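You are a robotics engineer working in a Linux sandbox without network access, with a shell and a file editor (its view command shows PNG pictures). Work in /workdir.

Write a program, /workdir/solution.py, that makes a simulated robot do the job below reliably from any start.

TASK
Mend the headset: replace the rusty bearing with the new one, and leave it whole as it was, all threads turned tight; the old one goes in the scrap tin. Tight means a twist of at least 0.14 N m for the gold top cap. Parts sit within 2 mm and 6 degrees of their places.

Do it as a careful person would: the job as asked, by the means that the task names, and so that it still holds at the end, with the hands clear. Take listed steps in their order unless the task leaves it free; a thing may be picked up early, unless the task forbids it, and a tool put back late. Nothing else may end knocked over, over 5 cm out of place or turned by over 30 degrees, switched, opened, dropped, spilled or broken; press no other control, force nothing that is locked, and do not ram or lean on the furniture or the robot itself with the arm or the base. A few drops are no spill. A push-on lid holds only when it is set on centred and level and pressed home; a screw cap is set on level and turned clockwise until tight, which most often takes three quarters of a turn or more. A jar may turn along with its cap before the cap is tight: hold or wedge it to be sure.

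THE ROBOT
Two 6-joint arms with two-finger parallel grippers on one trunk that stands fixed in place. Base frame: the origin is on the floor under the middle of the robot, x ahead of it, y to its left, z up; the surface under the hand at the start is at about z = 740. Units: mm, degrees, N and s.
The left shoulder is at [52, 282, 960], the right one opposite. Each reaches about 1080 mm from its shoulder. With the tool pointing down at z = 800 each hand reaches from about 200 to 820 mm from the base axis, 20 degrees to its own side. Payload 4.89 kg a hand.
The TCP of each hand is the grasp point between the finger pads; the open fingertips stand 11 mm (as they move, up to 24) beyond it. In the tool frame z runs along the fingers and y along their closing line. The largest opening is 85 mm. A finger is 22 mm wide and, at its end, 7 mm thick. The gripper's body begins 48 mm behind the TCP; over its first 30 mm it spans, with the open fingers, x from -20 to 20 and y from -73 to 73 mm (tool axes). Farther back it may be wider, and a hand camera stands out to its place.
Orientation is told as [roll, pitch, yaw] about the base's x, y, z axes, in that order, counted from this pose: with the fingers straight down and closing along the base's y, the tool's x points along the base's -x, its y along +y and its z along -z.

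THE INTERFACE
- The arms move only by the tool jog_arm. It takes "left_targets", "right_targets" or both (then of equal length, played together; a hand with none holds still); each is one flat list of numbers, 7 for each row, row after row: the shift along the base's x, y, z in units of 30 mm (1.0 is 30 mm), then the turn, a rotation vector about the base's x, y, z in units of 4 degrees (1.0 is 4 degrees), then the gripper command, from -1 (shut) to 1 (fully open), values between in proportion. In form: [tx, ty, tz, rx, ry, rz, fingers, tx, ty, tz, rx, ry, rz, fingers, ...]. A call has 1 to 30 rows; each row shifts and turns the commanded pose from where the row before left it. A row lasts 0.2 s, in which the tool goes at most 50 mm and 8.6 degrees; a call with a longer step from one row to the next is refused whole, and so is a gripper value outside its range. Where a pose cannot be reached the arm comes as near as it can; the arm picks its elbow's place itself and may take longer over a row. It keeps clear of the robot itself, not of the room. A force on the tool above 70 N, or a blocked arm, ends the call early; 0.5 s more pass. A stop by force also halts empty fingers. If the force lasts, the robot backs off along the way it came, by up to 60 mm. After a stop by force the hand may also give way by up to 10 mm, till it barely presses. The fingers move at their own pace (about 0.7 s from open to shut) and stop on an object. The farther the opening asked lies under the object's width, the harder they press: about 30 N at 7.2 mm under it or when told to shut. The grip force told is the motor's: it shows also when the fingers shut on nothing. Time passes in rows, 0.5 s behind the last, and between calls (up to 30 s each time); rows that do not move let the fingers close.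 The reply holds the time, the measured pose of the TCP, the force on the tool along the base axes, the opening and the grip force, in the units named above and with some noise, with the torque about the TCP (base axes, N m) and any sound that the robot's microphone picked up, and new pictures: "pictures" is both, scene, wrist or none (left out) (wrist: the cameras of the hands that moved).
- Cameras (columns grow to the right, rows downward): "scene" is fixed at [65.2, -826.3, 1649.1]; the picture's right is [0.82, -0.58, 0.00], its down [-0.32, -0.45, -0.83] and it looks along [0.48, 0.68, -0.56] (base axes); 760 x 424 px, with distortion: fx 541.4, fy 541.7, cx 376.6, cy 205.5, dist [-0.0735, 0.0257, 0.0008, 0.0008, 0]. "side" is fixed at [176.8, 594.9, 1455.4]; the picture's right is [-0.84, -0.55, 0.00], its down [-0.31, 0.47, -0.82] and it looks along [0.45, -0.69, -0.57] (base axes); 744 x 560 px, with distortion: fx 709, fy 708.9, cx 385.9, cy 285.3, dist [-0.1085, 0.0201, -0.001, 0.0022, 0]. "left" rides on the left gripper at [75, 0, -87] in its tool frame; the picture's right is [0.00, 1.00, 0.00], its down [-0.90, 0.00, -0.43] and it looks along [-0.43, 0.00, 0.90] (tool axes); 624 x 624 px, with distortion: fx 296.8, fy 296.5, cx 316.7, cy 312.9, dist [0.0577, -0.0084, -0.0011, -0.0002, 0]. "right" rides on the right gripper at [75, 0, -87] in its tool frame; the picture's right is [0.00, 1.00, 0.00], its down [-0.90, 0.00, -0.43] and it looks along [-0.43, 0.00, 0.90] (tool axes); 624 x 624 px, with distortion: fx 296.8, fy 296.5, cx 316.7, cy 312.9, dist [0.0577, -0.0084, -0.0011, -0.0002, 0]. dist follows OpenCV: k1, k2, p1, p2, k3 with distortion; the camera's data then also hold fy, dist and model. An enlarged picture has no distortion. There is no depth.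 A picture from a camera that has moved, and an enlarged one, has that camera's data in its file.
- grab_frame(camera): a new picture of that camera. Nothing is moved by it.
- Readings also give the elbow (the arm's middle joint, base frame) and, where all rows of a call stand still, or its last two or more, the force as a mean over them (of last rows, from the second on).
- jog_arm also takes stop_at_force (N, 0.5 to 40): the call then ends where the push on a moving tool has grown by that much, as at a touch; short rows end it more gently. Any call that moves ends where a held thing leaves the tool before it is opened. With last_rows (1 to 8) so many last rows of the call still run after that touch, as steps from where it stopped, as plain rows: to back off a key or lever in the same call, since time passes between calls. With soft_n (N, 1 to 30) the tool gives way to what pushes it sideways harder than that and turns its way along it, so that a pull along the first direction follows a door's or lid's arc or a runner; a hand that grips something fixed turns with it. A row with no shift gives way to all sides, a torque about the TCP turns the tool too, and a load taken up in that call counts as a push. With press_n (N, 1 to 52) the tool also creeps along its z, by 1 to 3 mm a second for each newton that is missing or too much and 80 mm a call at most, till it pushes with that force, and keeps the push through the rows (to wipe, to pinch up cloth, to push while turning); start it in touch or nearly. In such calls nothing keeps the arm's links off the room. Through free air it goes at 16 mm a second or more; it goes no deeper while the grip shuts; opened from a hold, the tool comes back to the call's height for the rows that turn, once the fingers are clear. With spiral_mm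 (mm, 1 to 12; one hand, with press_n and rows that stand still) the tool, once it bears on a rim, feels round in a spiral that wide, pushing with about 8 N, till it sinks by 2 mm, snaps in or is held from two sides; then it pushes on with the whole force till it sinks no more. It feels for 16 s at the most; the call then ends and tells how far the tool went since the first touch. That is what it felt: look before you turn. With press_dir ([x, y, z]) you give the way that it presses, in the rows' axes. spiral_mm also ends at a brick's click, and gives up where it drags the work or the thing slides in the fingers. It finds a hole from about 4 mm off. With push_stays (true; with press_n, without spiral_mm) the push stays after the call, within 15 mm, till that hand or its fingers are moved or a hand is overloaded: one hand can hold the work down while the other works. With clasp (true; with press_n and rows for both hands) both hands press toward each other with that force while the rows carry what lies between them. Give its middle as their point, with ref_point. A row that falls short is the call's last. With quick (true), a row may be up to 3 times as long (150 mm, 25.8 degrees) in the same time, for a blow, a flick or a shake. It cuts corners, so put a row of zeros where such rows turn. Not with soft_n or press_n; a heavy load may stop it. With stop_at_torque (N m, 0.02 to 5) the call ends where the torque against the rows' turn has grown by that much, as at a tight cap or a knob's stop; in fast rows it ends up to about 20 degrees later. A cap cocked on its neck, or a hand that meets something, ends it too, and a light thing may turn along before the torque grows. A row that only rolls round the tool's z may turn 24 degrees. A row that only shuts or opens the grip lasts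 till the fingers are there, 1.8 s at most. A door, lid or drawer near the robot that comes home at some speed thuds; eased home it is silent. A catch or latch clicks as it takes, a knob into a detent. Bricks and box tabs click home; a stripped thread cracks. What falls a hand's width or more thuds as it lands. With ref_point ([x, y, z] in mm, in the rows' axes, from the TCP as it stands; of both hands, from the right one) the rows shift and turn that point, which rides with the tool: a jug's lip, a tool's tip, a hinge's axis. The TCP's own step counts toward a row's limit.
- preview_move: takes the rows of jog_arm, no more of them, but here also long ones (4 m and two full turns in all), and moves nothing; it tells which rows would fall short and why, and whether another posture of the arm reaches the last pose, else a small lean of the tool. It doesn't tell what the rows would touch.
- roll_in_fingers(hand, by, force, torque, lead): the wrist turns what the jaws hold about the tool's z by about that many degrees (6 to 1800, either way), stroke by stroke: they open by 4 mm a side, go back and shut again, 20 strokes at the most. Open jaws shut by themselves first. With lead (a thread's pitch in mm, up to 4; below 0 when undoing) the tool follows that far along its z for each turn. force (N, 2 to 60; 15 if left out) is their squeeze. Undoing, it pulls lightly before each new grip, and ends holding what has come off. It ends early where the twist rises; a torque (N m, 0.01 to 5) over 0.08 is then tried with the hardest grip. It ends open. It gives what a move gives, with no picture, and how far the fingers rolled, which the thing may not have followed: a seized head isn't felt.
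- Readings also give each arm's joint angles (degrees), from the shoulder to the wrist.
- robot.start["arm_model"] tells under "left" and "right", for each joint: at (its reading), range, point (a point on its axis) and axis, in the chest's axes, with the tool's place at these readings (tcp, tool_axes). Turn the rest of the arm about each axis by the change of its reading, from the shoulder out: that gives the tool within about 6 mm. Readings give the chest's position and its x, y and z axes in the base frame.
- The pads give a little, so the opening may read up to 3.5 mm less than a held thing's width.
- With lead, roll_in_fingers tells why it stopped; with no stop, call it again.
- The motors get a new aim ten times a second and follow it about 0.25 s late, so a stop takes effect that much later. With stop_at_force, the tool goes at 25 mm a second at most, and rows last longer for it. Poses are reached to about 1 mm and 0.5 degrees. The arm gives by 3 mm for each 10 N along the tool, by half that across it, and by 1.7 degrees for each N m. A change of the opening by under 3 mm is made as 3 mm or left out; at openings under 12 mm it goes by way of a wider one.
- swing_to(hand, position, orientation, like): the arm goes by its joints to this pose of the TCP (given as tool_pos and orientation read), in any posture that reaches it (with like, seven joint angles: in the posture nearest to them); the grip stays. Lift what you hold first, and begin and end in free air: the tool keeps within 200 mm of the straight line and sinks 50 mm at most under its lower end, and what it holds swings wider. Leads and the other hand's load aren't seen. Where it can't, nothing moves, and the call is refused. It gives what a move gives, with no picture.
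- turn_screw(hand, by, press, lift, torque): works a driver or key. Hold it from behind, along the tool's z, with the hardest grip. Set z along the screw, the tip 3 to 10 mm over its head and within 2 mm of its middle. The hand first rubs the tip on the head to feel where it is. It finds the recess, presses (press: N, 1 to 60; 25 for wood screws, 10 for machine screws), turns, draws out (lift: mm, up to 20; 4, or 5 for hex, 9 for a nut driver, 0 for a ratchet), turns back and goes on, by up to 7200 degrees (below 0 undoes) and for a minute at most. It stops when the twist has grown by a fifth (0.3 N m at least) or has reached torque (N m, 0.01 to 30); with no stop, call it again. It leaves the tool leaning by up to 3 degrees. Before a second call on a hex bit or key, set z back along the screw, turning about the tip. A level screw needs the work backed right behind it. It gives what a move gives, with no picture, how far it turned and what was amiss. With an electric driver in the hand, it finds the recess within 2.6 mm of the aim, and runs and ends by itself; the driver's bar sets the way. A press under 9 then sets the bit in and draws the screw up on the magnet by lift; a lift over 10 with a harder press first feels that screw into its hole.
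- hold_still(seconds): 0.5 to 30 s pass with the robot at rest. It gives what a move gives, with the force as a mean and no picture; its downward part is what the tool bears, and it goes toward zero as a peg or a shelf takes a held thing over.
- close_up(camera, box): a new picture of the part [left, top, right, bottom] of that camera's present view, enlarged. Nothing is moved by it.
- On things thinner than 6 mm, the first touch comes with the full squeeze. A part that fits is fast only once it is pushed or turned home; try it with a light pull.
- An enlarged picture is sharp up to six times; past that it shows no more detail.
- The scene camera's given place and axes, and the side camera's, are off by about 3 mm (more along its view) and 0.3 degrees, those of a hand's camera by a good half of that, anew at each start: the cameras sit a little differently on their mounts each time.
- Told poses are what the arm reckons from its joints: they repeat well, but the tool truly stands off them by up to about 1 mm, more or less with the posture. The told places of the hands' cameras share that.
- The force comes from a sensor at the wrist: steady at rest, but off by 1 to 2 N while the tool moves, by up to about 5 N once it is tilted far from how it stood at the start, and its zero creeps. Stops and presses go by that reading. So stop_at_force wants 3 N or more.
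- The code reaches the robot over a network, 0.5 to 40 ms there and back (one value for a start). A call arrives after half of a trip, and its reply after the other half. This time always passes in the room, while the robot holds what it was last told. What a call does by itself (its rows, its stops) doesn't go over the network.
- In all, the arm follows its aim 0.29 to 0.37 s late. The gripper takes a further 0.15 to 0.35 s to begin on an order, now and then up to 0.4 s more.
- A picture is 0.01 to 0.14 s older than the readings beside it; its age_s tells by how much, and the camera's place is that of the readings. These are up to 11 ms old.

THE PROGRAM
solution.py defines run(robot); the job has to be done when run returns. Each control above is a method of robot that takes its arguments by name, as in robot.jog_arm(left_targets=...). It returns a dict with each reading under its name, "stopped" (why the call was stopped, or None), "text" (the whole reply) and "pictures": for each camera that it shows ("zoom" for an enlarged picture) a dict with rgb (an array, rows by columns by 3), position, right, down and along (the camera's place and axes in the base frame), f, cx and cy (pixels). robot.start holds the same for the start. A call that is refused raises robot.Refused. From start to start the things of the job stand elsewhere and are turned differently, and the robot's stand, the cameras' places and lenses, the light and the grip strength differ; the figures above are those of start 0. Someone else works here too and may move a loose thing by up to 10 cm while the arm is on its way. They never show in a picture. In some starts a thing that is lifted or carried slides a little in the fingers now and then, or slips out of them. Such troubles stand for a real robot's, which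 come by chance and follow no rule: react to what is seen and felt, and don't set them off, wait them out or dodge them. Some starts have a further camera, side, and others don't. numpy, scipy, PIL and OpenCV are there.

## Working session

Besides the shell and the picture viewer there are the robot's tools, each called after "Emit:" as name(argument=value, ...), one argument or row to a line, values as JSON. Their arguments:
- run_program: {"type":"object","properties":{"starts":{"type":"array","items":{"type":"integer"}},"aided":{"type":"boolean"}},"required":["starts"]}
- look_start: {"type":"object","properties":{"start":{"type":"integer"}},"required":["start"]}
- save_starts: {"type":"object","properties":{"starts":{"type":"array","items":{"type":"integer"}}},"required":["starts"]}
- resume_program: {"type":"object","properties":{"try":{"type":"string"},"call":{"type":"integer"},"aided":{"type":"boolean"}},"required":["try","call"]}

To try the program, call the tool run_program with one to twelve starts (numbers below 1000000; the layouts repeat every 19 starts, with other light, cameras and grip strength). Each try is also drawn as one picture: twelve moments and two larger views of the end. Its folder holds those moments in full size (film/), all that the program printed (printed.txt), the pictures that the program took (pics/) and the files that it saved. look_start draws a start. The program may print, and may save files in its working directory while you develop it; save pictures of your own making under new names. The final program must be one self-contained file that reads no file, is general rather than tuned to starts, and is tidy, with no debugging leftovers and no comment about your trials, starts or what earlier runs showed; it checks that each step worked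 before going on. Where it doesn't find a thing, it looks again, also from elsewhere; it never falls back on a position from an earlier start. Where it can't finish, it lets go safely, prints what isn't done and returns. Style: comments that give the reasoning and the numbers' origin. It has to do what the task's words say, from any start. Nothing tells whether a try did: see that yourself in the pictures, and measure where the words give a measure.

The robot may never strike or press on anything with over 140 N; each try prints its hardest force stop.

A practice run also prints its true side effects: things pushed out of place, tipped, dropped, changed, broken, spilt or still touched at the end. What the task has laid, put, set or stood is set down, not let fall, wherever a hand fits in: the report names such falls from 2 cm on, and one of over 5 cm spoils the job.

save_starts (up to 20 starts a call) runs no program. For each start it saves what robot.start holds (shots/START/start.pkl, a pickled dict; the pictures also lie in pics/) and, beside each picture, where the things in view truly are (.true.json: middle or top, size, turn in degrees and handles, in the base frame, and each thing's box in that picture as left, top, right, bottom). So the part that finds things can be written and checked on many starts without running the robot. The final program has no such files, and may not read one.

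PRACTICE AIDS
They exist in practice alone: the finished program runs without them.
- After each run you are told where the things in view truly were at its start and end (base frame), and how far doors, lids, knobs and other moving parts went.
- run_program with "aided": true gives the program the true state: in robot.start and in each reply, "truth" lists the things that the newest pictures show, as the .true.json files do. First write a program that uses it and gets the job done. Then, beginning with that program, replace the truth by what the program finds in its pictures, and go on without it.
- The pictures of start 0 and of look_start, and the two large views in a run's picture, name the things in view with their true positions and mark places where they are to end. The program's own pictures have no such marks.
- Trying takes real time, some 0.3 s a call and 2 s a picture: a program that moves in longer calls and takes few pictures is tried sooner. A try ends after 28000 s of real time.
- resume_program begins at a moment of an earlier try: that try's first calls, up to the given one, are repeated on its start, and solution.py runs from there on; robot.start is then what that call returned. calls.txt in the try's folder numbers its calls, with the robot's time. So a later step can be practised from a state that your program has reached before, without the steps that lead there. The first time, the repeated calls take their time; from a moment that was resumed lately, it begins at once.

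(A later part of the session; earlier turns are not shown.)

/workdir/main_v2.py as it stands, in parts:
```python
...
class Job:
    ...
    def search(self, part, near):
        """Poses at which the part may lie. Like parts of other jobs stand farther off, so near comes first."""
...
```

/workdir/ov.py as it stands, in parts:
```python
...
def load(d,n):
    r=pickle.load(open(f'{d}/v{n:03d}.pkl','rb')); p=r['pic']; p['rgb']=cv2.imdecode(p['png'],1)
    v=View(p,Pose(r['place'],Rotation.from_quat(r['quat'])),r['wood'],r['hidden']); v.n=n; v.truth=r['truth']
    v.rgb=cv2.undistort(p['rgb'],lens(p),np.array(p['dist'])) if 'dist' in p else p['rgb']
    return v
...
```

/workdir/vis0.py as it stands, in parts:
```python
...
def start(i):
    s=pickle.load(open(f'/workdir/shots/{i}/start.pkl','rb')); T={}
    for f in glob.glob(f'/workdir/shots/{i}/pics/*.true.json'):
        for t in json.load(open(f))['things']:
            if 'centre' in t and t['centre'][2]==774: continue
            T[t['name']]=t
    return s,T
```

```bash
cd /workdir && awk '$1>=455 && $1<=496' runs/030_start130/log.txt | cut -c1-210
```

```text
 457.5 c284      . l 13  [791.6, -200.6, 810.1] [-0.2, -15.0, -14.9] F [-0.1, 0.2, -0.3] Tz 0.0 w 55.0 j6 17.9 
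 458.7 c285      . l 3 {'stop_at_force': 8} [795.2, -200.9, 795.8] [-0.2, -15.0, -14.9] F [0.0, 0.8, -0.4] Tz 0.0 w 55.0 j6 17.8 
 461.6 c286      . l 11 {'stop_at_force': 5} [803.3, -203.8, 766.6] [-0.2, -15.0, -14.9] F [0.1, 0.4, -0.4] Tz 0.0 w 55.0 j6 17.7 
 463.4 c287      . l 1  [803.3, -203.8, 766.7] [-0.3, -15.0, -14.9] F [-0.1, 0.9, 0.0] Tz -0.01 w 41.9 j6 17.7 
 464.9 c288      . l 4  [803.4, -203.8, 811.1] [-0.2, -15.0, -14.9] F [0.2, 0.5, -1.0] Tz 0.0 w 41.9 j6 17.7 
 464.9 c288   < pick_up  
 464.9 c288   > check_grip new bearing
 464.9 c289   < check_grip True v47 a0.95 grip <[ -2.1   0.  -22.8] yaw15.0 tilt15.1> abs <[ 807.1 -204.9  788.5] yaw0.1 tilt0.2> TRUE [ 807. -205.  789.] yaw-3.0 tilt0
 464.9 c289   > slide_on new bearing
 464.9 c289    > bring_over new bearing
 464.9 c289     > lay_aside new bearing
 464.9 c289      > plan_release new bearing 51.90
 464.9 c289      < plan_release <[ 801.3 -165.5  766.7] yaw0.1 tilt15.1> 
 464.9 c289      > set_down new bearing <[ 801.3 -165.5  766.7] yaw0.1 tilt15.1> 51.90 12
 468.1 c290         . l 11  [801.3, -165.2, 810.7] [-0.1, -15.2, 0.1] F [0.2, 0.7, -0.5] Tz -0.01 w 41.9 j6 31.3 
 470.4 c291         . l 8 {'stop_at_force': 8} [801.4, -165.3, 771.7] [-0.1, -15.2, 0.1] F [0.2, 0.4, -0.5] Tz 0.0 w 41.9 j6 31.3 
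 472.3 c292         . l 27 {'stop_at_force': 4} [801.7, -165.1, 766.7] [-0.1, -15.2, 0.1] F [0.5, 0.5, 0.6] Tz 0.01 w 41.9 j6 31.3 STOP stopped in row 7 (left hand): the force on the tool changed by as much as 
 473.5 c293         . l 1  [801.7, -165.0, 766.7] [-0.1, -15.2, 0.1] F [0.3, 0.5, 0.0] Tz 0.02 w 52.5 j6 31.3 
 475.0 c294         . l 4  [789.5, -165.2, 809.8] [-0.1, -15.3, 0.1] F [0.5, 0.8, -0.6] Tz -0.01 w 52.5 j6 31.7 
 475.0 c294      < set_down True 
 475.0 c294     < lay_aside True 
 475.0 c294    < bring_over  
 475.0 c294   < slide_on False 
 475.0 c294   > pick_up new bearing
 475.0 c294    > locate new bearing
 475.0 c294     > plan_grasp new bearing <[ 805.6 -165.1  744. ] yaw15.1 tilt0.0>
 475.0 c294     < plan_grasp (<[ 802.3 -165.1  765.9] yaw0.1 tilt15.0> 55 w41) 
 476.5 c295       . l 1  [789.4, -165.2, 810.0] [-0.1, -15.3, 0.1] F [0.2, 0.4, -0.7] Tz 0.0 w 55.7 j6 31.7 
 477.3 c296       . l 1  [790.6, -165.3, 809.3] [-0.1, -15.3, 0.1] F [0.1, 0.5, -0.4] Tz 0.01 w 55.7 j6 31.7 
 477.3 c297    < locate <[ 805.5 -165.   744. ] yaw14.4 tilt0.0> v48 a0.97 TRUE [ 806. -165.  744.] yaw12.0 tilt0
 477.3 c297    > plan_grasp new bearing <[ 805.5 -165.   744. ] yaw14.4 tilt0.0>
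 477.3 c297    < plan_grasp (<[ 802.2 -165.   765.9] yaw0.1 tilt15.0> 55 w41) 
 478.3 c298      . l 1  [790.6, -165.4, 809.2] [-0.1, -15.3, 0.1] F [0.0, 0.5, -0.5] Tz -0.01 w 55.7 j6 31.7 
 479.6 c299      . l 3 {'stop_at_force': 8} [794.5, -165.0, 796.0] [-0.1, -15.3, 0.1] F [0.4, 0.7, -0.4] Tz 0.0 w 55.7 j6 31.6 
 482.4 c300      . l 11 {'stop_at_force': 5} [802.1, -165.0, 766.3] [-0.1, -15.2, 0.1] F [0.0, 0.2, -0.2] Tz 0.01 w 55.7 j6 31.3 
 484.5 c301      . l 1  [802.2, -164.9, 766.4] [-0.1, -15.3, 0.1] F [-0.1, 0.4, 0.1] Tz 0.0 w 41.9 j6 31.3 
 486.8 c302      . l 4  [801.9, -165.8, 810.0] [-0.1, -15.3, 0.1] F [0.6, 0.0, -0.7] Tz -0.01 w 41.9 j6 31.4 
 486.8 c302   < pick_up  
 486.8 c302   > check_grip new bearing
 486.8 c303   < check_grip True v49 a0.96 grip <[ -2.7   0.  -22.1] yaw14.4 tilt15.6> abs <[ 805.1 -165.8  787.9] yaw14.4 tilt0.3> TRUE [ 805. -166.  788.] yaw12.0 tilt0
 486.8 c303   > slide_on new bearing
 486.8 c303    > bring_over new bearing
 486.8 c303     > lay_aside new bearing
 486.8 c303      > plan_release new bearing 51.90
 486.8 c303      < plan_release <[ 801.8 -165.5  766.1] yaw0.1 tilt15.6> 
 486.8 c303      > set_down new bearing <[ 801.8 -165.5  766.1] yaw0.1 tilt15.6> 51.90 12
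 487.9 c304         . l 1  [802.0, -165.8, 810.2] [-0.1, -15.3, 0.1] F [0.4, 0.0, -0.7] Tz -0.01 w 41.9 j6 31.4 
 490.1 c305         . l 8 {'stop_at_force': 8} [801.8, -165.5, 770.2] [-0.1, -15.3, 0.1] F [0.0, 0.6, -0.2] Tz 0.01 w 41.9 j6 31.3 
 491.9 c306         . l 27 {'stop_at_force': 4} [802.0, -165.6, 766.2] [-0.1, -15.3, 0.1] F [-0.3, 0.5, 0.5] Tz 0.02 w 41.9 j6 31.3 STOP stopped in row 6 (left hand): the force on the tool changed by as much as
 493.2 c307         . l 1  [802.0, -165.6, 766.2] [-0.1, -15.3, 0.1] F [0.1, 0.6, 0.2] Tz 0.01 w 52.5 j6 31.3 
 494.4 c308         . l 3  [789.9, -165.9, 809.0] [-0.2, -15.3, 0.1] F [0.6, 0.5, -0.9] Tz 0.0 w 52.5 j6 31.8 
 494.4 c308      < set_down True 
 494.4 c308     < lay_aside True 
 494.4 c308    < bring_over  
 494.4 c308   < slide_on False 
 494.4 c308   > pick_up new bearing
 494.4 c308    > locate new bearing
 494.4 c308     > plan_grasp new bearing <[ 805.2 -165.6  744. ] yaw14.4 tilt0.0>
 494.4 c308     < plan_grasp (<[ 802.  -165.6  765.9] yaw0.1 tilt15.0> 55 w41) 
 495.9 c309       . l 1  [789.8, -165.9, 809.2] [-0.2, -15.3, 0.1] F [0.6, 0.5, -0.6] Tz 0.01 w 55.7 j6 31.8 
```

```bash
cd /workdir && awk '$1>=318 && $1<=358' runs/030_start129/log.txt | cut -c1-420; python3 - <<'E'
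import pickle,glob
s=pickle.load(open(sorted(glob.glob('shots/*/start.pkl'))[0],'rb'))
for k,v in s['arm_model']['right'].items(): print(k,v)
E
```

```text
 323.8 c163        . r 1  [384.8, -224.5, 1050.2] [0.0, 0.0, 0.3] F [-0.5, 0.8, 0.0] Tz -0.01 w 84.8 j6 10.0 
 326.5 c164        . r 10  [270.8, -419.5, 969.9] [-0.1, -0.3, 75.6] F [-0.3, 1.0, -0.4] Tz -0.01 w 84.8 j6 -115.3  right hand out of reach, approached as far as the arm can: row 10 (row 10: the arm would meet the robot's body; short by 15.0 mm and 5.0 degrees)
 328.1 c166        . r 14  [256.7, -391.6, 969.4] [0.3, 0.1, 51.3] F [-0.2, -0.4, -0.2] Tz 0.0 w 84.8 j6 -85.4  right hand out of reach, approached as far as the arm can: row 4 (row 4: the arm would meet the robot's body; short by 10.0 mm and 7.0 degrees)
 328.1 c167      = recognise stem (<[ 281.1 -373.2  759. ] yaw-88.4 tilt90.0> 0.95) v48 v49 TRUE mid [ 280. -344.  759.] yaw186.0 tilt90
 328.1 c167     < find <[ 281.1 -373.2  759. ] yaw-88.4 tilt90.0> 
 328.1 c167    < locate <[ 281.1 -373.2  759. ] yaw-88.4 tilt90.0> v49 a0.91 TRUE mid [ 280. -344.  759.] yaw186.0 tilt90
 328.1 c167    > plan_grasp stem <[ 281.1 -373.2  759. ] yaw-88.4 tilt90.0>
 328.1 c167    < plan_grasp (<[ 273.9 -338.9  776.3] yaw-88.4 tilt20.0> 42.40 w28.4) 
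 336.8 c168      . r 1  [256.7, -391.6, 969.4] [0.3, 0.0, 51.3] F [-0.3, 0.0, -0.2] Tz 0.0 w 42.4 j6 -85.5 
 339.1 c169      . r 25  [257.8, -374.7, 964.5] [-0.9, -6.4, 6.4] F [-0.5, 0.4, -0.7] Tz -0.02 w 42.4 j6 -40.5  right hand out of reach, approached as far as the arm can: row 8 (row 8: the arm would meet the robot's body; short by 3.0 mm and 7.0 degrees)
 340.4 c170      . r 28 {'stop_at_force': 8} [257.7, -372.5, 955.2] [-0.3, -7.2, 1.0] F [-0.2, 0.3, -0.6] Tz 0.0 w 42.4 j6 -35.1  right hand out of reach, approached as far as the arm can: row 3 (row 3: the arm would meet the robot's body; short by 6.0 mm and 3.0 degrees)
 347.1 c171      . r 30 {'stop_at_force': 5} [257.8, -371.7, 952.1] [0.2, -7.4, -0.5] F [-0.4, 0.2, -0.8] Tz -0.01 w 42.4 j6 -33.8 
 353.8 c172      . r 30 {'stop_at_force': 5} [257.8, -371.7, 952.1] [0.2, -7.4, -0.5] F [-0.3, 0.5, -0.8] Tz -0.01 w 42.4 j6 -33.8 
 354.7 c173      . r 1 {'stop_at_force': 5} [257.8, -371.7, 952.1] [0.2, -7.4, -0.5] F [-0.5, 0.4, -0.8] Tz 0.0 w 42.4 j6 -33.8 
 354.7 c173   < pick_up RAISED Slipped()
 354.7 c173   > recover stem
 355.6 c174      . r 1  [257.8, -371.7, 952.1] [0.2, -7.4, -0.5] F [-0.2, 0.3, -1.1] Tz 0.0 w 42.4 j6 -33.8 
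 356.5 c175      . r 1  [257.8, -371.9, 955.7] [0.2, -7.4, -0.5] F [-0.5, 0.8, -0.5] Tz -0.04 w 42.4 j6 -33.8  right hand out of reach, approached as far as the arm can: row 1 (row 1: the arm would meet the robot's body; short by 11.0 mm and 0.0 degrees)
at [8.52, -1.19, 0.0, 87.85, 86.67, 90.0, 8.54]
range [[-170.0, 170.0], [-95.0, 112.0], [0.0, 0.0], [2.0, 164.0], [-66.0, 273.0], [-170.0, 170.0], [-175.0, 175.0]]
point [[60.0, -420.0, 0.0], [39.6, -283.5, 0.0], [39.6, -283.5, 0.0], [50.2, -414.4, 424.9], [437.2, -356.4, 447.8], [418.4, -230.8, 447.8], [517.3, -216.0, 347.8]]
axis [[0.0, 0.0, 1.0], [-0.1482, 0.989, 0.0], [0.0, 0.0, 0.0], [-0.1482, 0.989, 0.0], [0.1482, -0.989, 0.0], [-0.989, -0.1482, -0.0002], [0.0002, 0.0, -1.0]]
slides [False, False, False, False, False, False, False]
tcp [517.4, -216.0, 205.7]
tool_axes [[-1.0, 0.0003, -0.0002], [0.0003, 1.0, 0.0], [0.0002, 0.0, -1.0]]
```

```bash
cd /workdir && for d in runs/0{1[0-9],2[0-6]}_*; do if [ -f $d/log.txt ] && ! grep -q '!!!!' $d/log.txt; then n=$(grep -c '> recover' $d/log.txt); echo -n "${d:5}:$n "; fi; done; echo; grep -h '> recover' runs/02[346]_*/log.txt | awk '{$1="";$2="";print}' | sort | uniq -c
```

```text
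010_start10:0 010_start13:0 010_start2:0 010_start5:0 012_start0:0 012_start1:0 012_start15:0 012_start4:0 013_start0:1 013_start1:0 013_start15:4 013_start18:0 013_start4:6 013_start5:0 013_start6:0 013_start7:0 014_start4:0 015_start4:0 016_start4:0 017_start0:1 017_start15:2 017_start20:2 017_start26:0 017_start27:0 017_start4:1 018_start20:0 019_start20:0 023_start57:0 023_start58:0 023_start59:0 023_start60:1 023_start61:1 023_start62:1 023_start63:1 023_start64:1 023_start65:0 023_start66:0 024_start67:0 024_start68:0 024_start69:0 024_start70:1 024_start71:0 024_start72:0 024_start73:1 024_start74:0 024_start75:0 026_start100:2 026_start101:0 026_start102:0 026_start103:0 026_start104:1 026_start105:0 
      5   > recover bearing cover
      2   > recover gold top cap
      2   > recover rusty bearing
      1   > recover stem
```

```bash
cd /workdir && awk '$1>=540 && $1<=800' runs/030_start126/log.txt | grep -E 'recognise|press_stack|!!!!' | cut -c1-130
```

```text
 545.5 c356     !!!! DROPPED near [  0.6  -0.1 212.2]
 550.4 c360    > press_stack 183.00
 564.3 c366    < press_stack 143.50 
 572.1 c373      = recognise stem (<[ 494.5 -188.3  759.8] yaw-22.0 tilt90.0> -0.02) v55 TRUE mid [329. 156. 759.] yaw7.0 tilt90
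 580.9 c378      = recognise stem (<[335.4  57.8 759.8] yaw-165.8 tilt90.0> -0.02) v58 TRUE mid [329. 156. 759.] yaw7.0 tilt90
 585.2 c381      = recognise stem (<[327.6 187.7 760. ] yaw93.5 tilt107.5> 0.79) v60 TRUE mid [329. 156. 759.] yaw7.0 tilt90
 585.2 c382      = recognise stem (<[ 297.8 -205.2  759.8] yaw125.5 tilt90.0> -0.03) v61 TRUE mid [329. 156. 759.] yaw7.0 tilt90
 585.2 c383      = recognise stem (<[ 662.9 -442.6  759.8] yaw108.8 tilt90.0> -0.02) v62 TRUE mid [329. 156. 759.] yaw7.0 tilt90
 585.2 c384      = recognise stem (<[299.3 478.5 759.8] yaw122.4 tilt90.0> -0.02) v63 TRUE mid [329. 156. 759.] yaw7.0 tilt90
 612.5 c389      = recognise stem (<[326.4 185.9 759.8] yaw97.0 tilt90.0> 0.87) v64 v65 TRUE mid [329. 156. 759.] yaw7.0 tilt90
 624.4 c392      = recognise stem (<[326.8 138.9 760.8] yaw-88.2 tilt0.0> 0.32) v67 TRUE mid [329. 156. 759.] yaw7.0 tilt90
 624.4 c393      = recognise stem (<[664.5 362.2 794.8] yaw-134.2 tilt90.0> -0.02) v68 TRUE mid [329. 156. 759.] yaw7.0 tilt90
 624.4 c394      = recognise stem (<[1028.8 -150.2  759.8] yaw158.1 tilt90.0> -0.04) v69 TRUE mid [329. 156. 759.] yaw7.0 tilt90
 624.4 c395      = recognise stem (<[ 297.5 -194.4  759.8] yaw89.4 tilt90.0> -0.02) v70 TRUE mid [329. 156. 759.] yaw7.0 tilt90
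 646.1 c398      = recognise stem (<[320.1 125.6 760.8] yaw-97.1 tilt0.0> 0.64) v72 TRUE mid [329. 156. 759.] yaw7.0 tilt90
 646.1 c399      = recognise stem (<[ 756.5 -277.   794.8] yaw167.6 tilt90.0> -0.02) v73 TRUE mid [329. 156. 759.] yaw7.0 tilt90
 646.1 c400      = recognise stem (<[ 726.  -337.3  759.8] yaw-41.2 tilt90.0> -0.02) v74 TRUE mid [329. 156. 759.] yaw7.0 tilt90
 646.1 c401      = recognise stem (<[ 353.1 -127.8  759.8] yaw-38.3 tilt90.0> -0.02) v75 TRUE mid [329. 156. 759.] yaw7.0 tilt90
 665.2 c404      = recognise stem (<[210.8 144.9 794.8] yaw-90.6 tilt90.0> 0.82) v77 TRUE mid [329. 156. 759.] yaw7.0 tilt90
 665.2 c405      = recognise stem (<[209.6 -94.4 794.8] yaw91.8 tilt90.0> 0.91) v78 TRUE mid [329. 156. 759.] yaw7.0 tilt90
 665.2 c406      = recognise stem (<[210.1  96.3 794.8] yaw-90.2 tilt90.0> 0.85) v79 TRUE mid [329. 156. 759.] yaw7.0 tilt90
 665.2 c407      = recognise stem (<[209.6   1.9 794.8] yaw92.1 tilt90.0> 0.83) v80 TRUE mid [329. 156. 759.] yaw7.0 tilt90
 689.2 c411      = recognise stem (<[ 146.5 -166.4  795.8] yaw-84.5 tilt0.0> 0.64) v81 v82 TRUE mid [329. 156. 759.] yaw7.0 tilt90
 705.5 c415      = recognise stem (<[136.6  95.3 759.8] yaw-103.3 tilt90.0> 0.66) v83 v84 TRUE mid [329. 156. 759.] yaw7.0 tilt90
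 724.4 c419      = recognise stem (<[164.7   3.5 780.6] yaw87.0 tilt90.0> 0.58) v85 v86 TRUE mid [329. 156. 759.] yaw7.0 tilt90
 739.8 c423      = recognise stem (<[151.1 205.  759.8] yaw79.3 tilt90.0> 0.67) v87 v88 TRUE mid [329. 156. 759.] yaw7.0 tilt90
 753.8 c426      = recognise stem (<[531.9 360.7 776.8] yaw-31.0 tilt90.0> 0.31) v90 TRUE mid [329. 156. 759.] yaw7.0 tilt90
 753.8 c427      = recognise stem (<[520.4 373.7 759.1] yaw-63.4 tilt26.1> 0.60) v91 TRUE mid [329. 156. 759.] yaw7.0 tilt90
 753.8 c428      = recognise stem (<[ 464.5 -267.4  759.8] yaw-37.5 tilt90.0> -0.02) v92 TRUE mid [329. 156. 759.] yaw7.0 tilt90
 753.8 c429      = recognise stem (<[ 779.4 -490.7  759.8] yaw-74.2 tilt90.0> -0.02) v93 TRUE mid [329. 156. 759.] yaw7.0 tilt90
 796.2 c440      = recognise stem (<[406.4 216.2 759.8] yaw-89.8 tilt90.0> -0.02) v99 TRUE mid [329. 156. 759.] yaw7.0 tilt90
 796.2 c441      = recognise stem (<[334.2  56.4 759.8] yaw-167.4 tilt90.0> -0.02) v100 TRUE mid [329. 156. 759.] yaw7.0 tilt90
```

```bash
cd /workdir && python3 ov.py runs/030_start126 4 380 59 60 64 65 71 72 76 78
```

```text
(no output)
```

View /workdir/v/a.png

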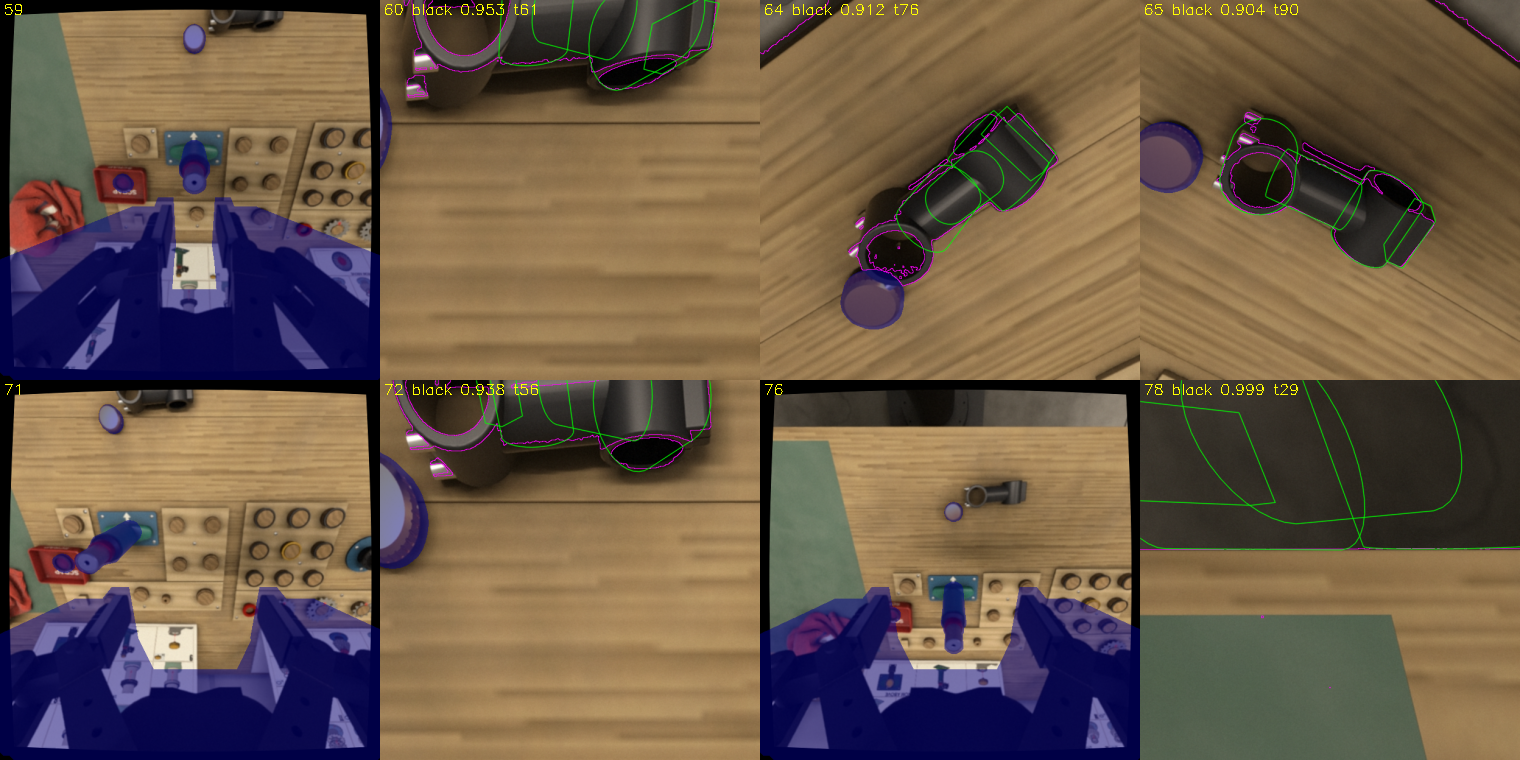

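```bash
cd /workdir && cat > solution.py <<'E'
import numpy as np, json
def run(robot):
    p=np.array(robot.start['right_tool_pos']); out=[]
    for z in (770,820,965,1050):
        for yaw in (-135,-90,-45,0,45,90,135):
            for y in (-600,-500,-420,-340,-260,-180,-100,0,100,200):
                rows=[*((np.array([440,y,z])-p)/30),0,0,yaw/4,1]+[-1/3,0,0,0,0,0,1]*28
                try: r=robot.preview_move(right_targets=[float(x) for x in rows])['text']
                except robot.Refused as e: r='REFUSED '+str(e)
                out.append((z,yaw,y,r))
    json.dump(out,open('prev.json','w'))
    print(out[33][3][:600])
E
```

```text
(no output)
```

Emit:
run_program(
  starts=[129],
  aided=true,
)

```text
start 129: the program ran to its end; ended at 4 s after 280 calls; force stops 0; side effects: none; picture: runs/031_start129/film.png
truly, at the start (base frame, mm): green head tube middle [555.0, -225.0, 815.0], turned -90.0 degrees; new bearing middle [538.0, -337.0, 762.0], turned -90.0 degrees; black bearing cover middle [555.0, -225.0, 862.0], turned -90.0 degrees; red steerer sleeve middle [555.0, -225.0, 875.0], turned -90.0 degrees; short black stem middle [523.0, -225.0, 903.0], turned -90.0 degrees; gold top cap middle [555.0, -225.0, 924.0], turned -90.0 degrees; scrap tin top [426.0, -217.0, 744.0], turned -129.0 degrees; black cog spacer middle [525.0, 60.0, 761.0], turned -90.0 degrees; black cog spacer middle [595.0, 60.0, 761.0], turned -90.0 degrees; black cog spacer middle [525.0, 130.0, 761.0], turned -90.0 degrees; gold base shim middle [595.0, 130.0, 761.0], turned -90.0 degrees; black cog spacer middle [665.0, 60.0, 761.0], turned -90.0 degrees; black cog spacer middle [525.0, 200.0, 761.0], turned -90.0 degrees; scrap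 tin middle [426.0, -217.0, 754.0], turned -129.0 degrees
truly, at the end (base frame, mm): green head tube middle [555.0, -225.0, 815.0], turned -90.0 degrees; new bearing middle [538.0, -337.0, 762.0], turned -90.0 degrees; black bearing cover middle [555.0, -225.0, 862.0], turned -90.0 degrees; red steerer sleeve middle [555.0, -225.0, 875.0], turned -90.0 degrees; short black stem middle [523.0, -225.0, 903.0], turned -90.0 degrees; gold top cap middle [555.0, -225.0, 924.0], turned -90.0 degrees; scrap tin top [426.0, -217.0, 744.0], turned -129.0 degrees; black cog spacer middle [525.0, 60.0, 761.0], turned -90.0 degrees; black cog spacer middle [595.0, 60.0, 761.0], turned -90.0 degrees; black cog spacer middle [525.0, 130.0, 761.0], turned -90.0 degrees; gold base shim middle [595.0, 130.0, 761.0], turned -90.0 degrees; black cog spacer middle [665.0, 60.0, 761.0], turned -90.0 degrees; black cog spacer middle [525.0, 200.0, 761.0], turned -90.0 degrees; scrap tin middle [426.0, -217.0, 754.0], turned -129.0 degrees
right hand would fall short: row 14, 15, 16, 17, 18, 19, 20, 21, 22, 23, 24, 25, 26, 27, 28, 29 (row 14: the arm would meet the robot's body; short by 11.0 mm and 0.0 degrees; no clear posture reaches the last pose from here)
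```

```bash
cd /workdir && python3 - <<'E'
import json,re
R=json.load(open('runs/031_start129/prev.json'))
T={}
for z,yaw,y,r in R:
    m=re.search(r'fall short: row (\d+)',r)
    T.setdefault((z,yaw),[]).append((440-10*(int(m.group(1))-2)) if m else 160 if 'REFUSED' not in r else -1)
print('             ',(-600,-500,-420,-340,-260,-180,-100,0,100,200))
for k,v in T.items(): print(f'{k[0]:5}{k[1]:5}    ',*[f'{x:5}' for x in v])
print({re.search(r'\(row \d+: ([^;]*)',r).group(1) for *_,r in R if 'fall short: row' in r})
E
```

```text
              (-600, -500, -420, -340, -260, -180, -100, 0, 100, 200)
  770 -135       270   320   340   320   280   210   220   450   450   450
  770  -90       270   320   340   320   280   230   230   450   450   450
  770  -45       270   320   340   320   280   210   210   450   450   450
  770    0       270   320   340   320   280   190   180   450   450   450
  770   45       270   320   340   320   280   210   210   450   450   450
  770   90       270   320   340   320   280   230   230   450   450   450
  770  135       450   360   340   320   280   210   210   450   450   450
  820 -135       240   300   310   300   260   160   220   450   450   450
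  820  -90       240   300   310   300   260   160   160   450   450   450
  820  -45       240   300   310   300   260   160   160   450   450   450
  820    0       240   300   310   300   260   160   160   450   450   450
  820   45       240   300   310   300   260   160   160   450   450   450
  820   90       240   300   310   300   260   160   160   450   450   450
  820  135       450   360   310   300   260   160   160   450   450   450
  965 -135       160   250   270   240   160   160   450   450   450   450
  965  -90       160   250   270   250   190   160   450   450   450   450
  965  -45       160   250   270   210   170   160   450   450   450   450
  965    0       160   250   270   220   160   160   450   450   450   450
  965   45       160   250   270   240   160   160   450   450   450   450
  965   90       210   250   270   250   190   160   450   450   450   450
  965  135       450   360   270   210   170   160   450   450   450   450
 1050 -135       160   240   270   190   160   160   450   450   450   450
 1050  -90       160   240   270   190   160   160   450   450   450   450
 1050  -45       160   240   270   180   160   160   450   450   450   450
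 1050    0       160   240   270   180   160   160   450   450   450   450
 1050   45       160   240   270   190   160   160   450   450   450   450
 1050   90       210   240   270   190   160   160   450   450   450   450
 1050  135       450   360   270   180   160   160   450   450   450   450
{'the arm would meet the other arm', 'joint 6 at its end (1 is at the shoulder)', "the arm would meet the robot's body"}
```

```bash
cd /workdir && grep -n -E '> carry|!!!!' runs/030_start128/log.txt | cut -c1-100 | sed -n 8,14p; awk '/> carry rusty/{f=1} /> carry new/{f=0} f' runs/030_start128/log.txt | grep -v ' \. [lr] ' | cut -c1-170
```

```text
277: 265.9 c176  > carry rusty bearing scrap
335: 337.1 c218    !!!! DROPPED near [234.5 -42.1  69.5]
385: 383.8 c248  > carry new bearing slide_on
408: 410.7 c265    !!!! DROPPED near [ -16.7 -111.6   69.4]
457: 457.9 c295  > carry bearing cover slide_on
486: 480.4 c311    !!!! DROPPED near [  0.5   0.3 201.9]
531: 522.4 c339  > carry red sleeve slide_on
 265.9 c176  > carry rusty bearing scrap
 265.9 c176   > take_off rusty bearing
 282.2 c185   < take_off  
 282.2 c185   > check_grip rusty bearing
 282.2 c186   < check_grip True v19 a0.95 grip <[  0.6   0.  -22.1] yaw-0.1 tilt2.2> abs <[554.8  75.  931.2] yaw0.1 tilt2.0> TRUE [555.  75. 932.] yaw0.0 tilt0
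 282.2 c186   > scrap rusty bearing
 282.2 c186    > plan_release rusty bearing 46
 282.2 c186    < plan_release <[631.8 -93.  770.9] yaw0.1 tilt0.0> 
 284.1 c187   < scrap RAISED Slipped()
 284.1 c187   > recover rusty bearing
 289.4 c191    > press_stack 119.00
 298.7 c196    < press_stack 115.29 
 298.7 c196   < recover  
 298.7 c196   > pick_up rusty bearing
 298.7 c196    > locate rusty bearing
 298.7 c196     > find rusty bearing [617.2 -60.9 957.4]
 300.8 c199      = recognise rusty bearing (<[ 615.7 -122.1  760.8] yaw149.2 tilt90.0> -0.01) v21 TRUE [787.  32. 747.] yaw63.0 tilt9
 300.8 c200      = recognise rusty bearing (<[655.1 -23.3 744.3] yaw9.6 tilt0.0> -0.03) v22 TRUE [787.  32. 747.] yaw63.0 tilt9
 307.0 c203      = recognise rusty bearing (<[778.1  25.3 760.8] yaw127.2 tilt90.0> 0.97) v24 TRUE [787.  32. 747.] yaw63.0 tilt9
 307.0 c204      = recognise rusty bearing (<[631.4  22.3 760.8] yaw67.3 tilt90.0> -0.01) v25 TRUE [787.  32. 747.] yaw63.0 tilt9
 317.6 c209      = recognise rusty bearing (<[787.5  33.1 747.7] yaw17.9 tilt6.4> 0.92) v26 v27 TRUE [787.  32. 747.] yaw63.0 tilt9
 317.6 c209     < find <[787.5  33.1 747.7] yaw17.9 tilt6.4> 
 317.6 c209    < locate <[787.5  33.1 747.7] yaw17.9 tilt6.4> v27 a0.50 TRUE [787.  32. 747.] yaw63.0 tilt9
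 317.6 c209    > plan_grasp rusty bearing <[787.5  33.1 747.7] yaw17.9 tilt6.4>
 317.6 c209    < plan_grasp (<[788.9  33.1 765.1] yaw0.1 tilt6.3> 55 w41) 
 337.1 c218    !!!! DROPPED near [234.5 -42.1  69.5]
 337.1 c218   < pick_up RAISED Slipped()
 337.1 c218   > recover rusty bearing
 341.2 c221   < recover  
 341.2 c221   > pick_up rusty bearing
 341.2 c221    > locate rusty bearing
 341.2 c221     > find rusty bearing [788.7  32.9 809.7]
 343.2 c224      = recognise rusty bearing (<[785.3  33.8 752.9] yaw3.2 tilt7.2> 0.94) v29 TRUE [786.  33. 747.] yaw72.0 tilt9
 343.2 c225      = recognise rusty bearing (<[625.4 -39.1 744.3] yaw25.0 tilt0.0> 0.01) v30 TRUE [786.  33. 747.] yaw72.0 tilt9
 343.2 c226      = recognise rusty bearing (<[959.4 149.  744.3] yaw54.0 tilt0.0> -0.00) v31 TRUE [786.  33. 747.] yaw72.0 tilt9
 343.2 c227      = recognise rusty bearing (<[650.9 -45.  744.3] yaw40.8 tilt0.0> 0.04) v32 TRUE [786.  33. 747.] yaw72.0 tilt9
 357.2 c232      = recognise rusty bearing (<[786.1  33.6 748.1] yaw4.9 tilt6.7> 0.93) v33 v34 TRUE [786.  33. 747.] yaw72.0 tilt9
 357.2 c232     < find <[786.1  33.6 748.1] yaw4.9 tilt6.7> 
 357.2 c232    < locate <[786.1  33.6 748.1] yaw4.9 tilt6.7> v34 a0.81 TRUE [786.  33. 747.] yaw72.0 tilt9
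 357.2 c232    > plan_grasp rusty bearing <[786.1  33.6 748.1] yaw4.9 tilt6.7>
 357.2 c232    < plan_grasp (<[787.6  33.6 765.2] yaw0.1 tilt6.7> 55 w41) 
 371.2 c238   < pick_up  
 371.2 c238   > check_grip rusty bearing
 371.2 c239   < check_grip True v35 a0.98 grip <[  0.4   0.  -18.3] yaw4.9 tilt0.2> abs <[786.1  34.  791.2] yaw4.9 tilt6.7> TRUE [786.  33. 792.] yaw72.0 tilt9
 371.2 c239   > scrap rusty bearing
 371.2 c239    > plan_release rusty bearing 46
 371.2 c239    < plan_release <[632.  -92.8 766.4] yaw-29.9 tilt0.0> 
 374.1 c240    > see_tin [632.4 -93.  740. ]
 374.1 c241    < see_tin True v36 a0.97 <[630.3 -92.9 740.3] yaw87.9 tilt0.0> [([630.0, -94.0, 744.0], -92.0), ([630.0, -94.0, 754.0], -92.0)]
 374.1 c241    > set_down rusty bearing <[632.  -92.8 766.4] yaw-29.9 tilt0.0> 46
 382.6 c246    < set_down True 
 383.8 c247    > see_tin [632.4 -93.  740. ]
 383.8 c248    < see_tin True v37 a0.99 <[630.4 -92.8 740.3] yaw88.2 tilt0.0> [([630.0, -94.0, 744.0], -92.0), ([630.0, -94.0, 754.0], -92.0)]
 383.8 c248   < scrap True 
 383.8 c248  < carry  
```

```bash
cd /workdir && awk '$1>=282 && $1<=286' runs/030_start128/log.txt | cut -c1-300;  awk '$1>=335 && $1<=341.3' runs/030_start128/log.txt | cut -c1-200; awk '$1>=368 && $1<=384' runs/030_start128/log.txt | cut -c1-200; ls runs/030_start128 | grep -v pkl; cat runs/030_start128/printed.txt
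```

```text
 282.2 c185      . l 16 {'stop_at_force': 20} [554.3, 75.0, 953.4] [0.0, 0.2, 0.2] F [-0.3, 0.3, -0.7] Tz 0.0 w 41.3 j6 22.2 
 282.2 c185   < take_off  
 282.2 c185   > check_grip rusty bearing
 282.2 c186   < check_grip True v19 a0.95 grip <[  0.6   0.  -22.1] yaw-0.1 tilt2.2> abs <[554.8  75.  931.2] yaw0.1 tilt2.0> TRUE [555.  75. 932.] yaw0.0 tilt0
 282.2 c186   > scrap rusty bearing
 282.2 c186    > plan_release rusty bearing 46
 282.2 c186    < plan_release <[631.8 -93.  770.9] yaw0.1 tilt0.0> 
 284.1 c187      . l 7  [617.2, -60.9, 957.4] [-0.1, 0.3, 0.2] F [0.0, 0.3, -0.6] Tz 0.01 w 0.0 j6 30.4 STOP stopped in row 6 (left hand): the held thing left the tool; the commanded pose is now the measured one heard: thud
 284.1 c187   < scrap RAISED Slipped()
 284.1 c187   > recover rusty bearing
 285.5 c188      . l 1  [617.0, -60.7, 957.4] [-0.1, 0.3, 0.2] F [-0.2, 0.4, -0.1] Tz 0.01 w 47.5 j6 30.4 
 335.3 c217      . l 2  [788.7, 32.9, 809.7] [0.0, 6.4, 0.1] F [0.2, 0.0, 0.0] Tz -0.02 w 52.4 j6 18.0 
 337.1 c218      . l 1  [788.7, 32.9, 809.7] [0.0, 6.4, 0.1] F [0.2, 0.0, 0.0] Tz -0.01 w 0.0 j6 18.0 
 337.1 c218    !!!! DROPPED near [234.5 -42.1  69.5]
 337.1 c218   < pick_up RAISED Slipped()
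 337.1 c218   > recover rusty bearing
 338.8 c219      . l 1  [788.7, 32.9, 809.7] [0.0, 6.4, 0.1] F [0.1, 0.0, 0.1] Tz -0.02 w 48.3 j6 18.0 
 339.6 c220      . l 1  [790.9, 32.6, 824.7] [0.0, 6.4, 0.1] F [0.3, 0.4, 0.0] Tz -0.02 w 48.3 j6 18.0 
 341.2 c221      . l 5  [790.9, 32.6, 824.6] [0.0, 6.4, 0.1] F [0.1, 0.2, 0.2] Tz -0.03 w 48.3 j6 18.0 
 341.2 c221   < recover  
 341.2 c221   > pick_up rusty bearing
 341.2 c221    > locate rusty bearing
 341.2 c221     > find rusty bearing [788.7  32.9 809.7]
 369.7 c237      . l 1  [788.3, 33.8, 765.0] [-0.1, 6.6, 0.0] F [0.1, 0.0, 1.0] Tz -0.01 w 42.1 j6 17.8 
 371.2 c238      . l 4  [787.8, 34.0, 809.4] [-0.1, 6.6, 0.0] F [0.0, 0.0, -0.5] Tz -0.01 w 42.1 j6 17.8 
 371.2 c238   < pick_up  
 371.2 c238   > check_grip rusty bearing
 371.2 c239   < check_grip True v35 a0.98 grip <[  0.4   0.  -18.3] yaw4.9 tilt0.2> abs <[786.1  34.  791.2] yaw4.9 tilt6.7> TRUE [786.  33. 792.] yaw72.0 tilt9
 371.2 c239   > scrap rusty bearing
 371.2 c239    > plan_release rusty bearing 46
 371.2 c239    < plan_release <[632.  -92.8 766.4] yaw-29.9 tilt0.0> 
 374.1 c240      . l 11  [631.8, -92.6, 916.6] [-0.1, 0.1, -30.0] F [0.3, -0.3, 0.1] Tz 0.01 w 42.1 j6 1.8 
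 374.1 c240    > see_tin [632.4 -93.  740. ]
 374.1 c241    < see_tin True v36 a0.97 <[630.3 -92.9 740.3] yaw87.9 tilt0.0> [([630.0, -94.0, 744.0], -92.0), ([630.0, -94.0, 754.0], -92.0)]
 374.1 c241    > set_down rusty bearing <[632.  -92.8 766.4] yaw-29.9 tilt0.0> 46
 375.6 c242       . l 3  [632.0, -92.3, 811.5] [-0.2, 0.2, -29.9] F [0.1, 0.1, 0.0] Tz 0.02 w 41.6 j6 1.8 
 378.1 c243       . l 9 {'stop_at_force': 8} [632.4, -92.9, 771.1] [-0.2, 0.2, -29.9] F [-0.3, 0.6, 0.2] Tz 0.01 w 41.6 j6 1.9 
 379.9 c244       . l 27 {'stop_at_force': 4} [632.6, -92.9, 766.5] [-0.1, 0.2, -29.9] F [0.2, -0.1, 0.5] Tz 0.0 w 41.6 j6 1.9 STOP stopped in row 6 (left hand): the force on the tool changed by as mu
 381.1 c245       . l 1  [632.7, -92.9, 766.5] [-0.1, 0.2, -29.9] F [-0.1, -0.3, 0.2] Tz 0.0 w 46.4 j6 1.9 
 382.6 c246       . l 4  [632.5, -92.7, 811.5] [-0.1, 0.1, -29.9] F [-0.4, -0.1, 0.1] Tz -0.02 w 46.4 j6 1.9 
 382.6 c246    < set_down True 
 383.8 c247      . l 3  [631.5, -92.7, 916.4] [-0.1, 0.1, -29.9] F [0.0, -0.2, -0.5] Tz 0.0 w 46.4 j6 1.9 
 383.8 c247    > see_tin [632.4 -93.  740. ]
 383.8 c248    < see_tin True v37 a0.99 <[630.4 -92.8 740.3] yaw88.2 tilt0.0> [([630.0, -94.0, 744.0], -92.0), ([630.0, -94.0, 754.0], -92.0)]
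 383.8 c248   < scrap True 
 383.8 c248  < carry  
 383.8 c248  > carry new bearing slide_on
 383.8 c248   > pick_up new bearing
 383.8 c248    > locate new bearing
 383.8 c248     > find new bearing [538.1 -36.6 763.5]
calls.txt
film
film.png
fits.txt
log.txt
pics
printed.txt
rec.txt
solution.py
The headset is mended and the rusty bearing is in the tin.
t 865.7 calls 540 views 78 cpu 70
```

```bash
cd /workdir && for d in runs/02[3-9]_* runs/030_*; do awk -v d=${d:5} '/> carry rusty/{f=1} /> carry new/{f=0} f && /!!!!/{print d, $1, "forced", $6,$7,$8,$9} f && /left the tool/{print d, $1, "REAL", $6,$7,$8} f && /recognise.* v[0-9]+ v[0-9]+/{sub(/.*TRUE/,""); print "      lies", $0} f && /< see_tin/ && !t{t=1; s=$0; sub(/.*> \[\(/,"",s); tin=substr(s,1,24)} f && /< set_down/{print "      set_down", $5, tin}' $d/log.txt | awk '/forced|REAL/{p=1} p' | tr '\n' ' ' | sed -E 's/ +/ /g; s/yaw[-0-9.]* //g'; echo; done | grep -v '^$' | cut -c1-260
```

```text
023_start63 333.0 REAL [632.8, -371.8, 815.8] set_down RAISED [631.0, -374.0, 744.0], lies [ 631. -383. 748.] tilt0 set_down True [631.0, -374.0, 744.0], 
023_start64 197.4 REAL {'stop_at_force': 20} [655.1, set_down True [683.0, 166.0, 744.0], - 
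025_start76 257.4 forced [ 74.2 -150.7 75.1] set_down RAISED [678.0, -127.0, 744.0], lies [ 678. -126. 748.] tilt0 lies [ 678. -126. 748.] tilt0 lies [ 678. -126. 748.] tilt0 lies [ 678. -126. 748.] tilt0 lies [ 678. -126. 748.] tilt0 lies [ 678. -126. 748.] t
025_start82 288.2 forced [ 72.8 -148.2 75.9] set_down RAISED [631.0, -374.0, 744.0], lies [ 628. -373. 748.] tilt0 lies [ 628. -373. 748.] tilt0 lies [ 628. -373. 748.] tilt0 lies [ 628. -373. 748.] tilt0 lies [ 628. -373. 748.] tilt0 lies [ 628. -373. 748.] t
025_start91 302.3 forced [ 0.2 0.5 141.7] set_down True [426.0, -217.0, 744.0], 
027_start106 317.1 forced [ 0.2 -0.2 146.4] set_down True [875.0, -10.0, 744.0], - 
027_start107 319.6 forced [ -0.1 0.1 141.8] set_down True [632.0, -91.0, 744.0], - 
027_start108 319.1 forced [ 0.3 -0.1 190.1] set_down True [679.0, -121.0, 744.0], 
027_start109 345.0 forced [ 0.3 0.1 204.6] 027_start109 370.8 REAL {'stop_at_force': 20} [555.3, set_down True [630.0, -94.0, 744.0], - 
027_start110 372.8 forced [-128.2 10.3 66.9] set_down RAISED [426.0, -217.0, 744.0], lies [ 427. -215. 748.] tilt0 set_down True [426.0, -217.0, 744.0], 
028_start108 211.8 forced [ 73.3 -145.4 145.1] set_down RAISED [679.0, -121.0, 744.0], lies [ 678. -121. 748.] tilt0 set_down True [679.0, -121.0, 744.0], 
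028_start110 337.4 forced [ 0. 0.4 199.7] set_down True [426.0, -217.0, 744.0], 
028_start111 348.2 forced [-140.5 -12.2 60.4] set_down RAISED [665.0, 13.0, 744.0], 12 lies [665. 13. 748.] tilt0 set_down True [665.0, 13.0, 744.0], 12 
028_start112 438.6 forced [ 63. -177.1 110.7] set_down RAISED [820.0, 199.0, 744.0], - lies [818. 198. 748.] tilt0 set_down True [820.0, 199.0, 744.0], - 
028_start113 288.0 forced [ -0.2 -0.1 185.2] set_down True [396.0, 20.0, 744.0], -7 
028_start114 329.1 forced [ 0.7 0.4 142.1] set_down True [678.0, -127.0, 744.0], 
028_start115 342.5 forced [ -8.5 -207.7 65.8] set_down RAISED [895.0, -381.0, 744.0], lies [ 897. -383. 748.] tilt0 set_down True [895.0, -381.0, 744.0], 
028_start116 307.0 forced [ 0.3 0.1 146.8] set_down True [728.0, -212.0, 744.0], 
029_start118 312.6 forced [ 59.3 -162.8 117.7] set_down RAISED [927.0, -88.0, 744.0], - lies [940. -87. 748.] tilt0 lies [940. -87. 748.] tilt0 lies [940. -87. 748.] tilt0 lies [940. -87. 748.] tilt0 lies [940. -87. 748.] tilt0 lies [940. -87. 748.] tilt0 
029_start119 330.8 forced [ -71.3 -207. 53.5] set_down RAISED [631.0, -184.0, 744.0], lies [ 634. -182. 748.] tilt0 set_down True [631.0, -184.0, 744.0], 
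029_start120 278.2 forced [ -0.2 0.4 199.7] 029_start120 309.1 REAL [628.2, -369.2, 958.0] lies [ 555. -268. 760.] tilt32 set_down True [631.0, -374.0, 744.0], 
029_start121 321.6 forced [ 0.4 -0.5 216.8] set_down True [683.0, 166.0, 744.0], - 
029_start122 243.2 forced [ -0.1 -0.1 199.7] set_down True [825.0, 94.0, 744.0], -9 
029_start123 269.6 REAL {'stop_at_force': 20} [704.6, 029_start123 300.2 forced [ 0.2 -0.2 146.8] set_down True [781.0, -111.0, 744.0], 
030_start118 345.9 REAL {'stop_at_force': 20} [855.4, 030_start118 362.4 REAL {'stop_at_force': 24} [855.5, 030_start118 383.6 forced [ 0.2 -0.2 222.5] set_down True [927.0, -88.0, 744.0], - 
030_start124 365.2 forced [ 78.4 -166.6 75.1] set_down RAISED [632.0, -90.0, 744.0], - lies [633. -91. 748.] tilt0 set_down True [632.0, -90.0, 744.0], - 
030_start126 285.6 forced [ -0.6 -0.2 216.3] set_down True [632.0, -91.0, 744.0], - 
030_start127 335.1 forced [ 0.4 0.1 213.6] set_down True [679.0, -121.0, 744.0], 
030_start128 284.1 REAL [617.2, -60.9, 957.4] lies [787. 32. 747.] tilt9 030_start128 337.1 forced [234.5 -42.1 69.5] lies [786. 33. 747.] tilt9 set_down True [630.0, -94.0, 744.0], - 
030_start130 317.0 forced [ -0.5 0. 215.7] set_down True [665.0, 13.0, 744.0], 12 
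030_start131 388.6 forced [ 60.9 -174.9 49.6] set_down RAISED [820.0, 199.0, 744.0], - lies [817. 200. 748.] tilt0 set_down True [820.0, 199.0, 744.0], - 
```

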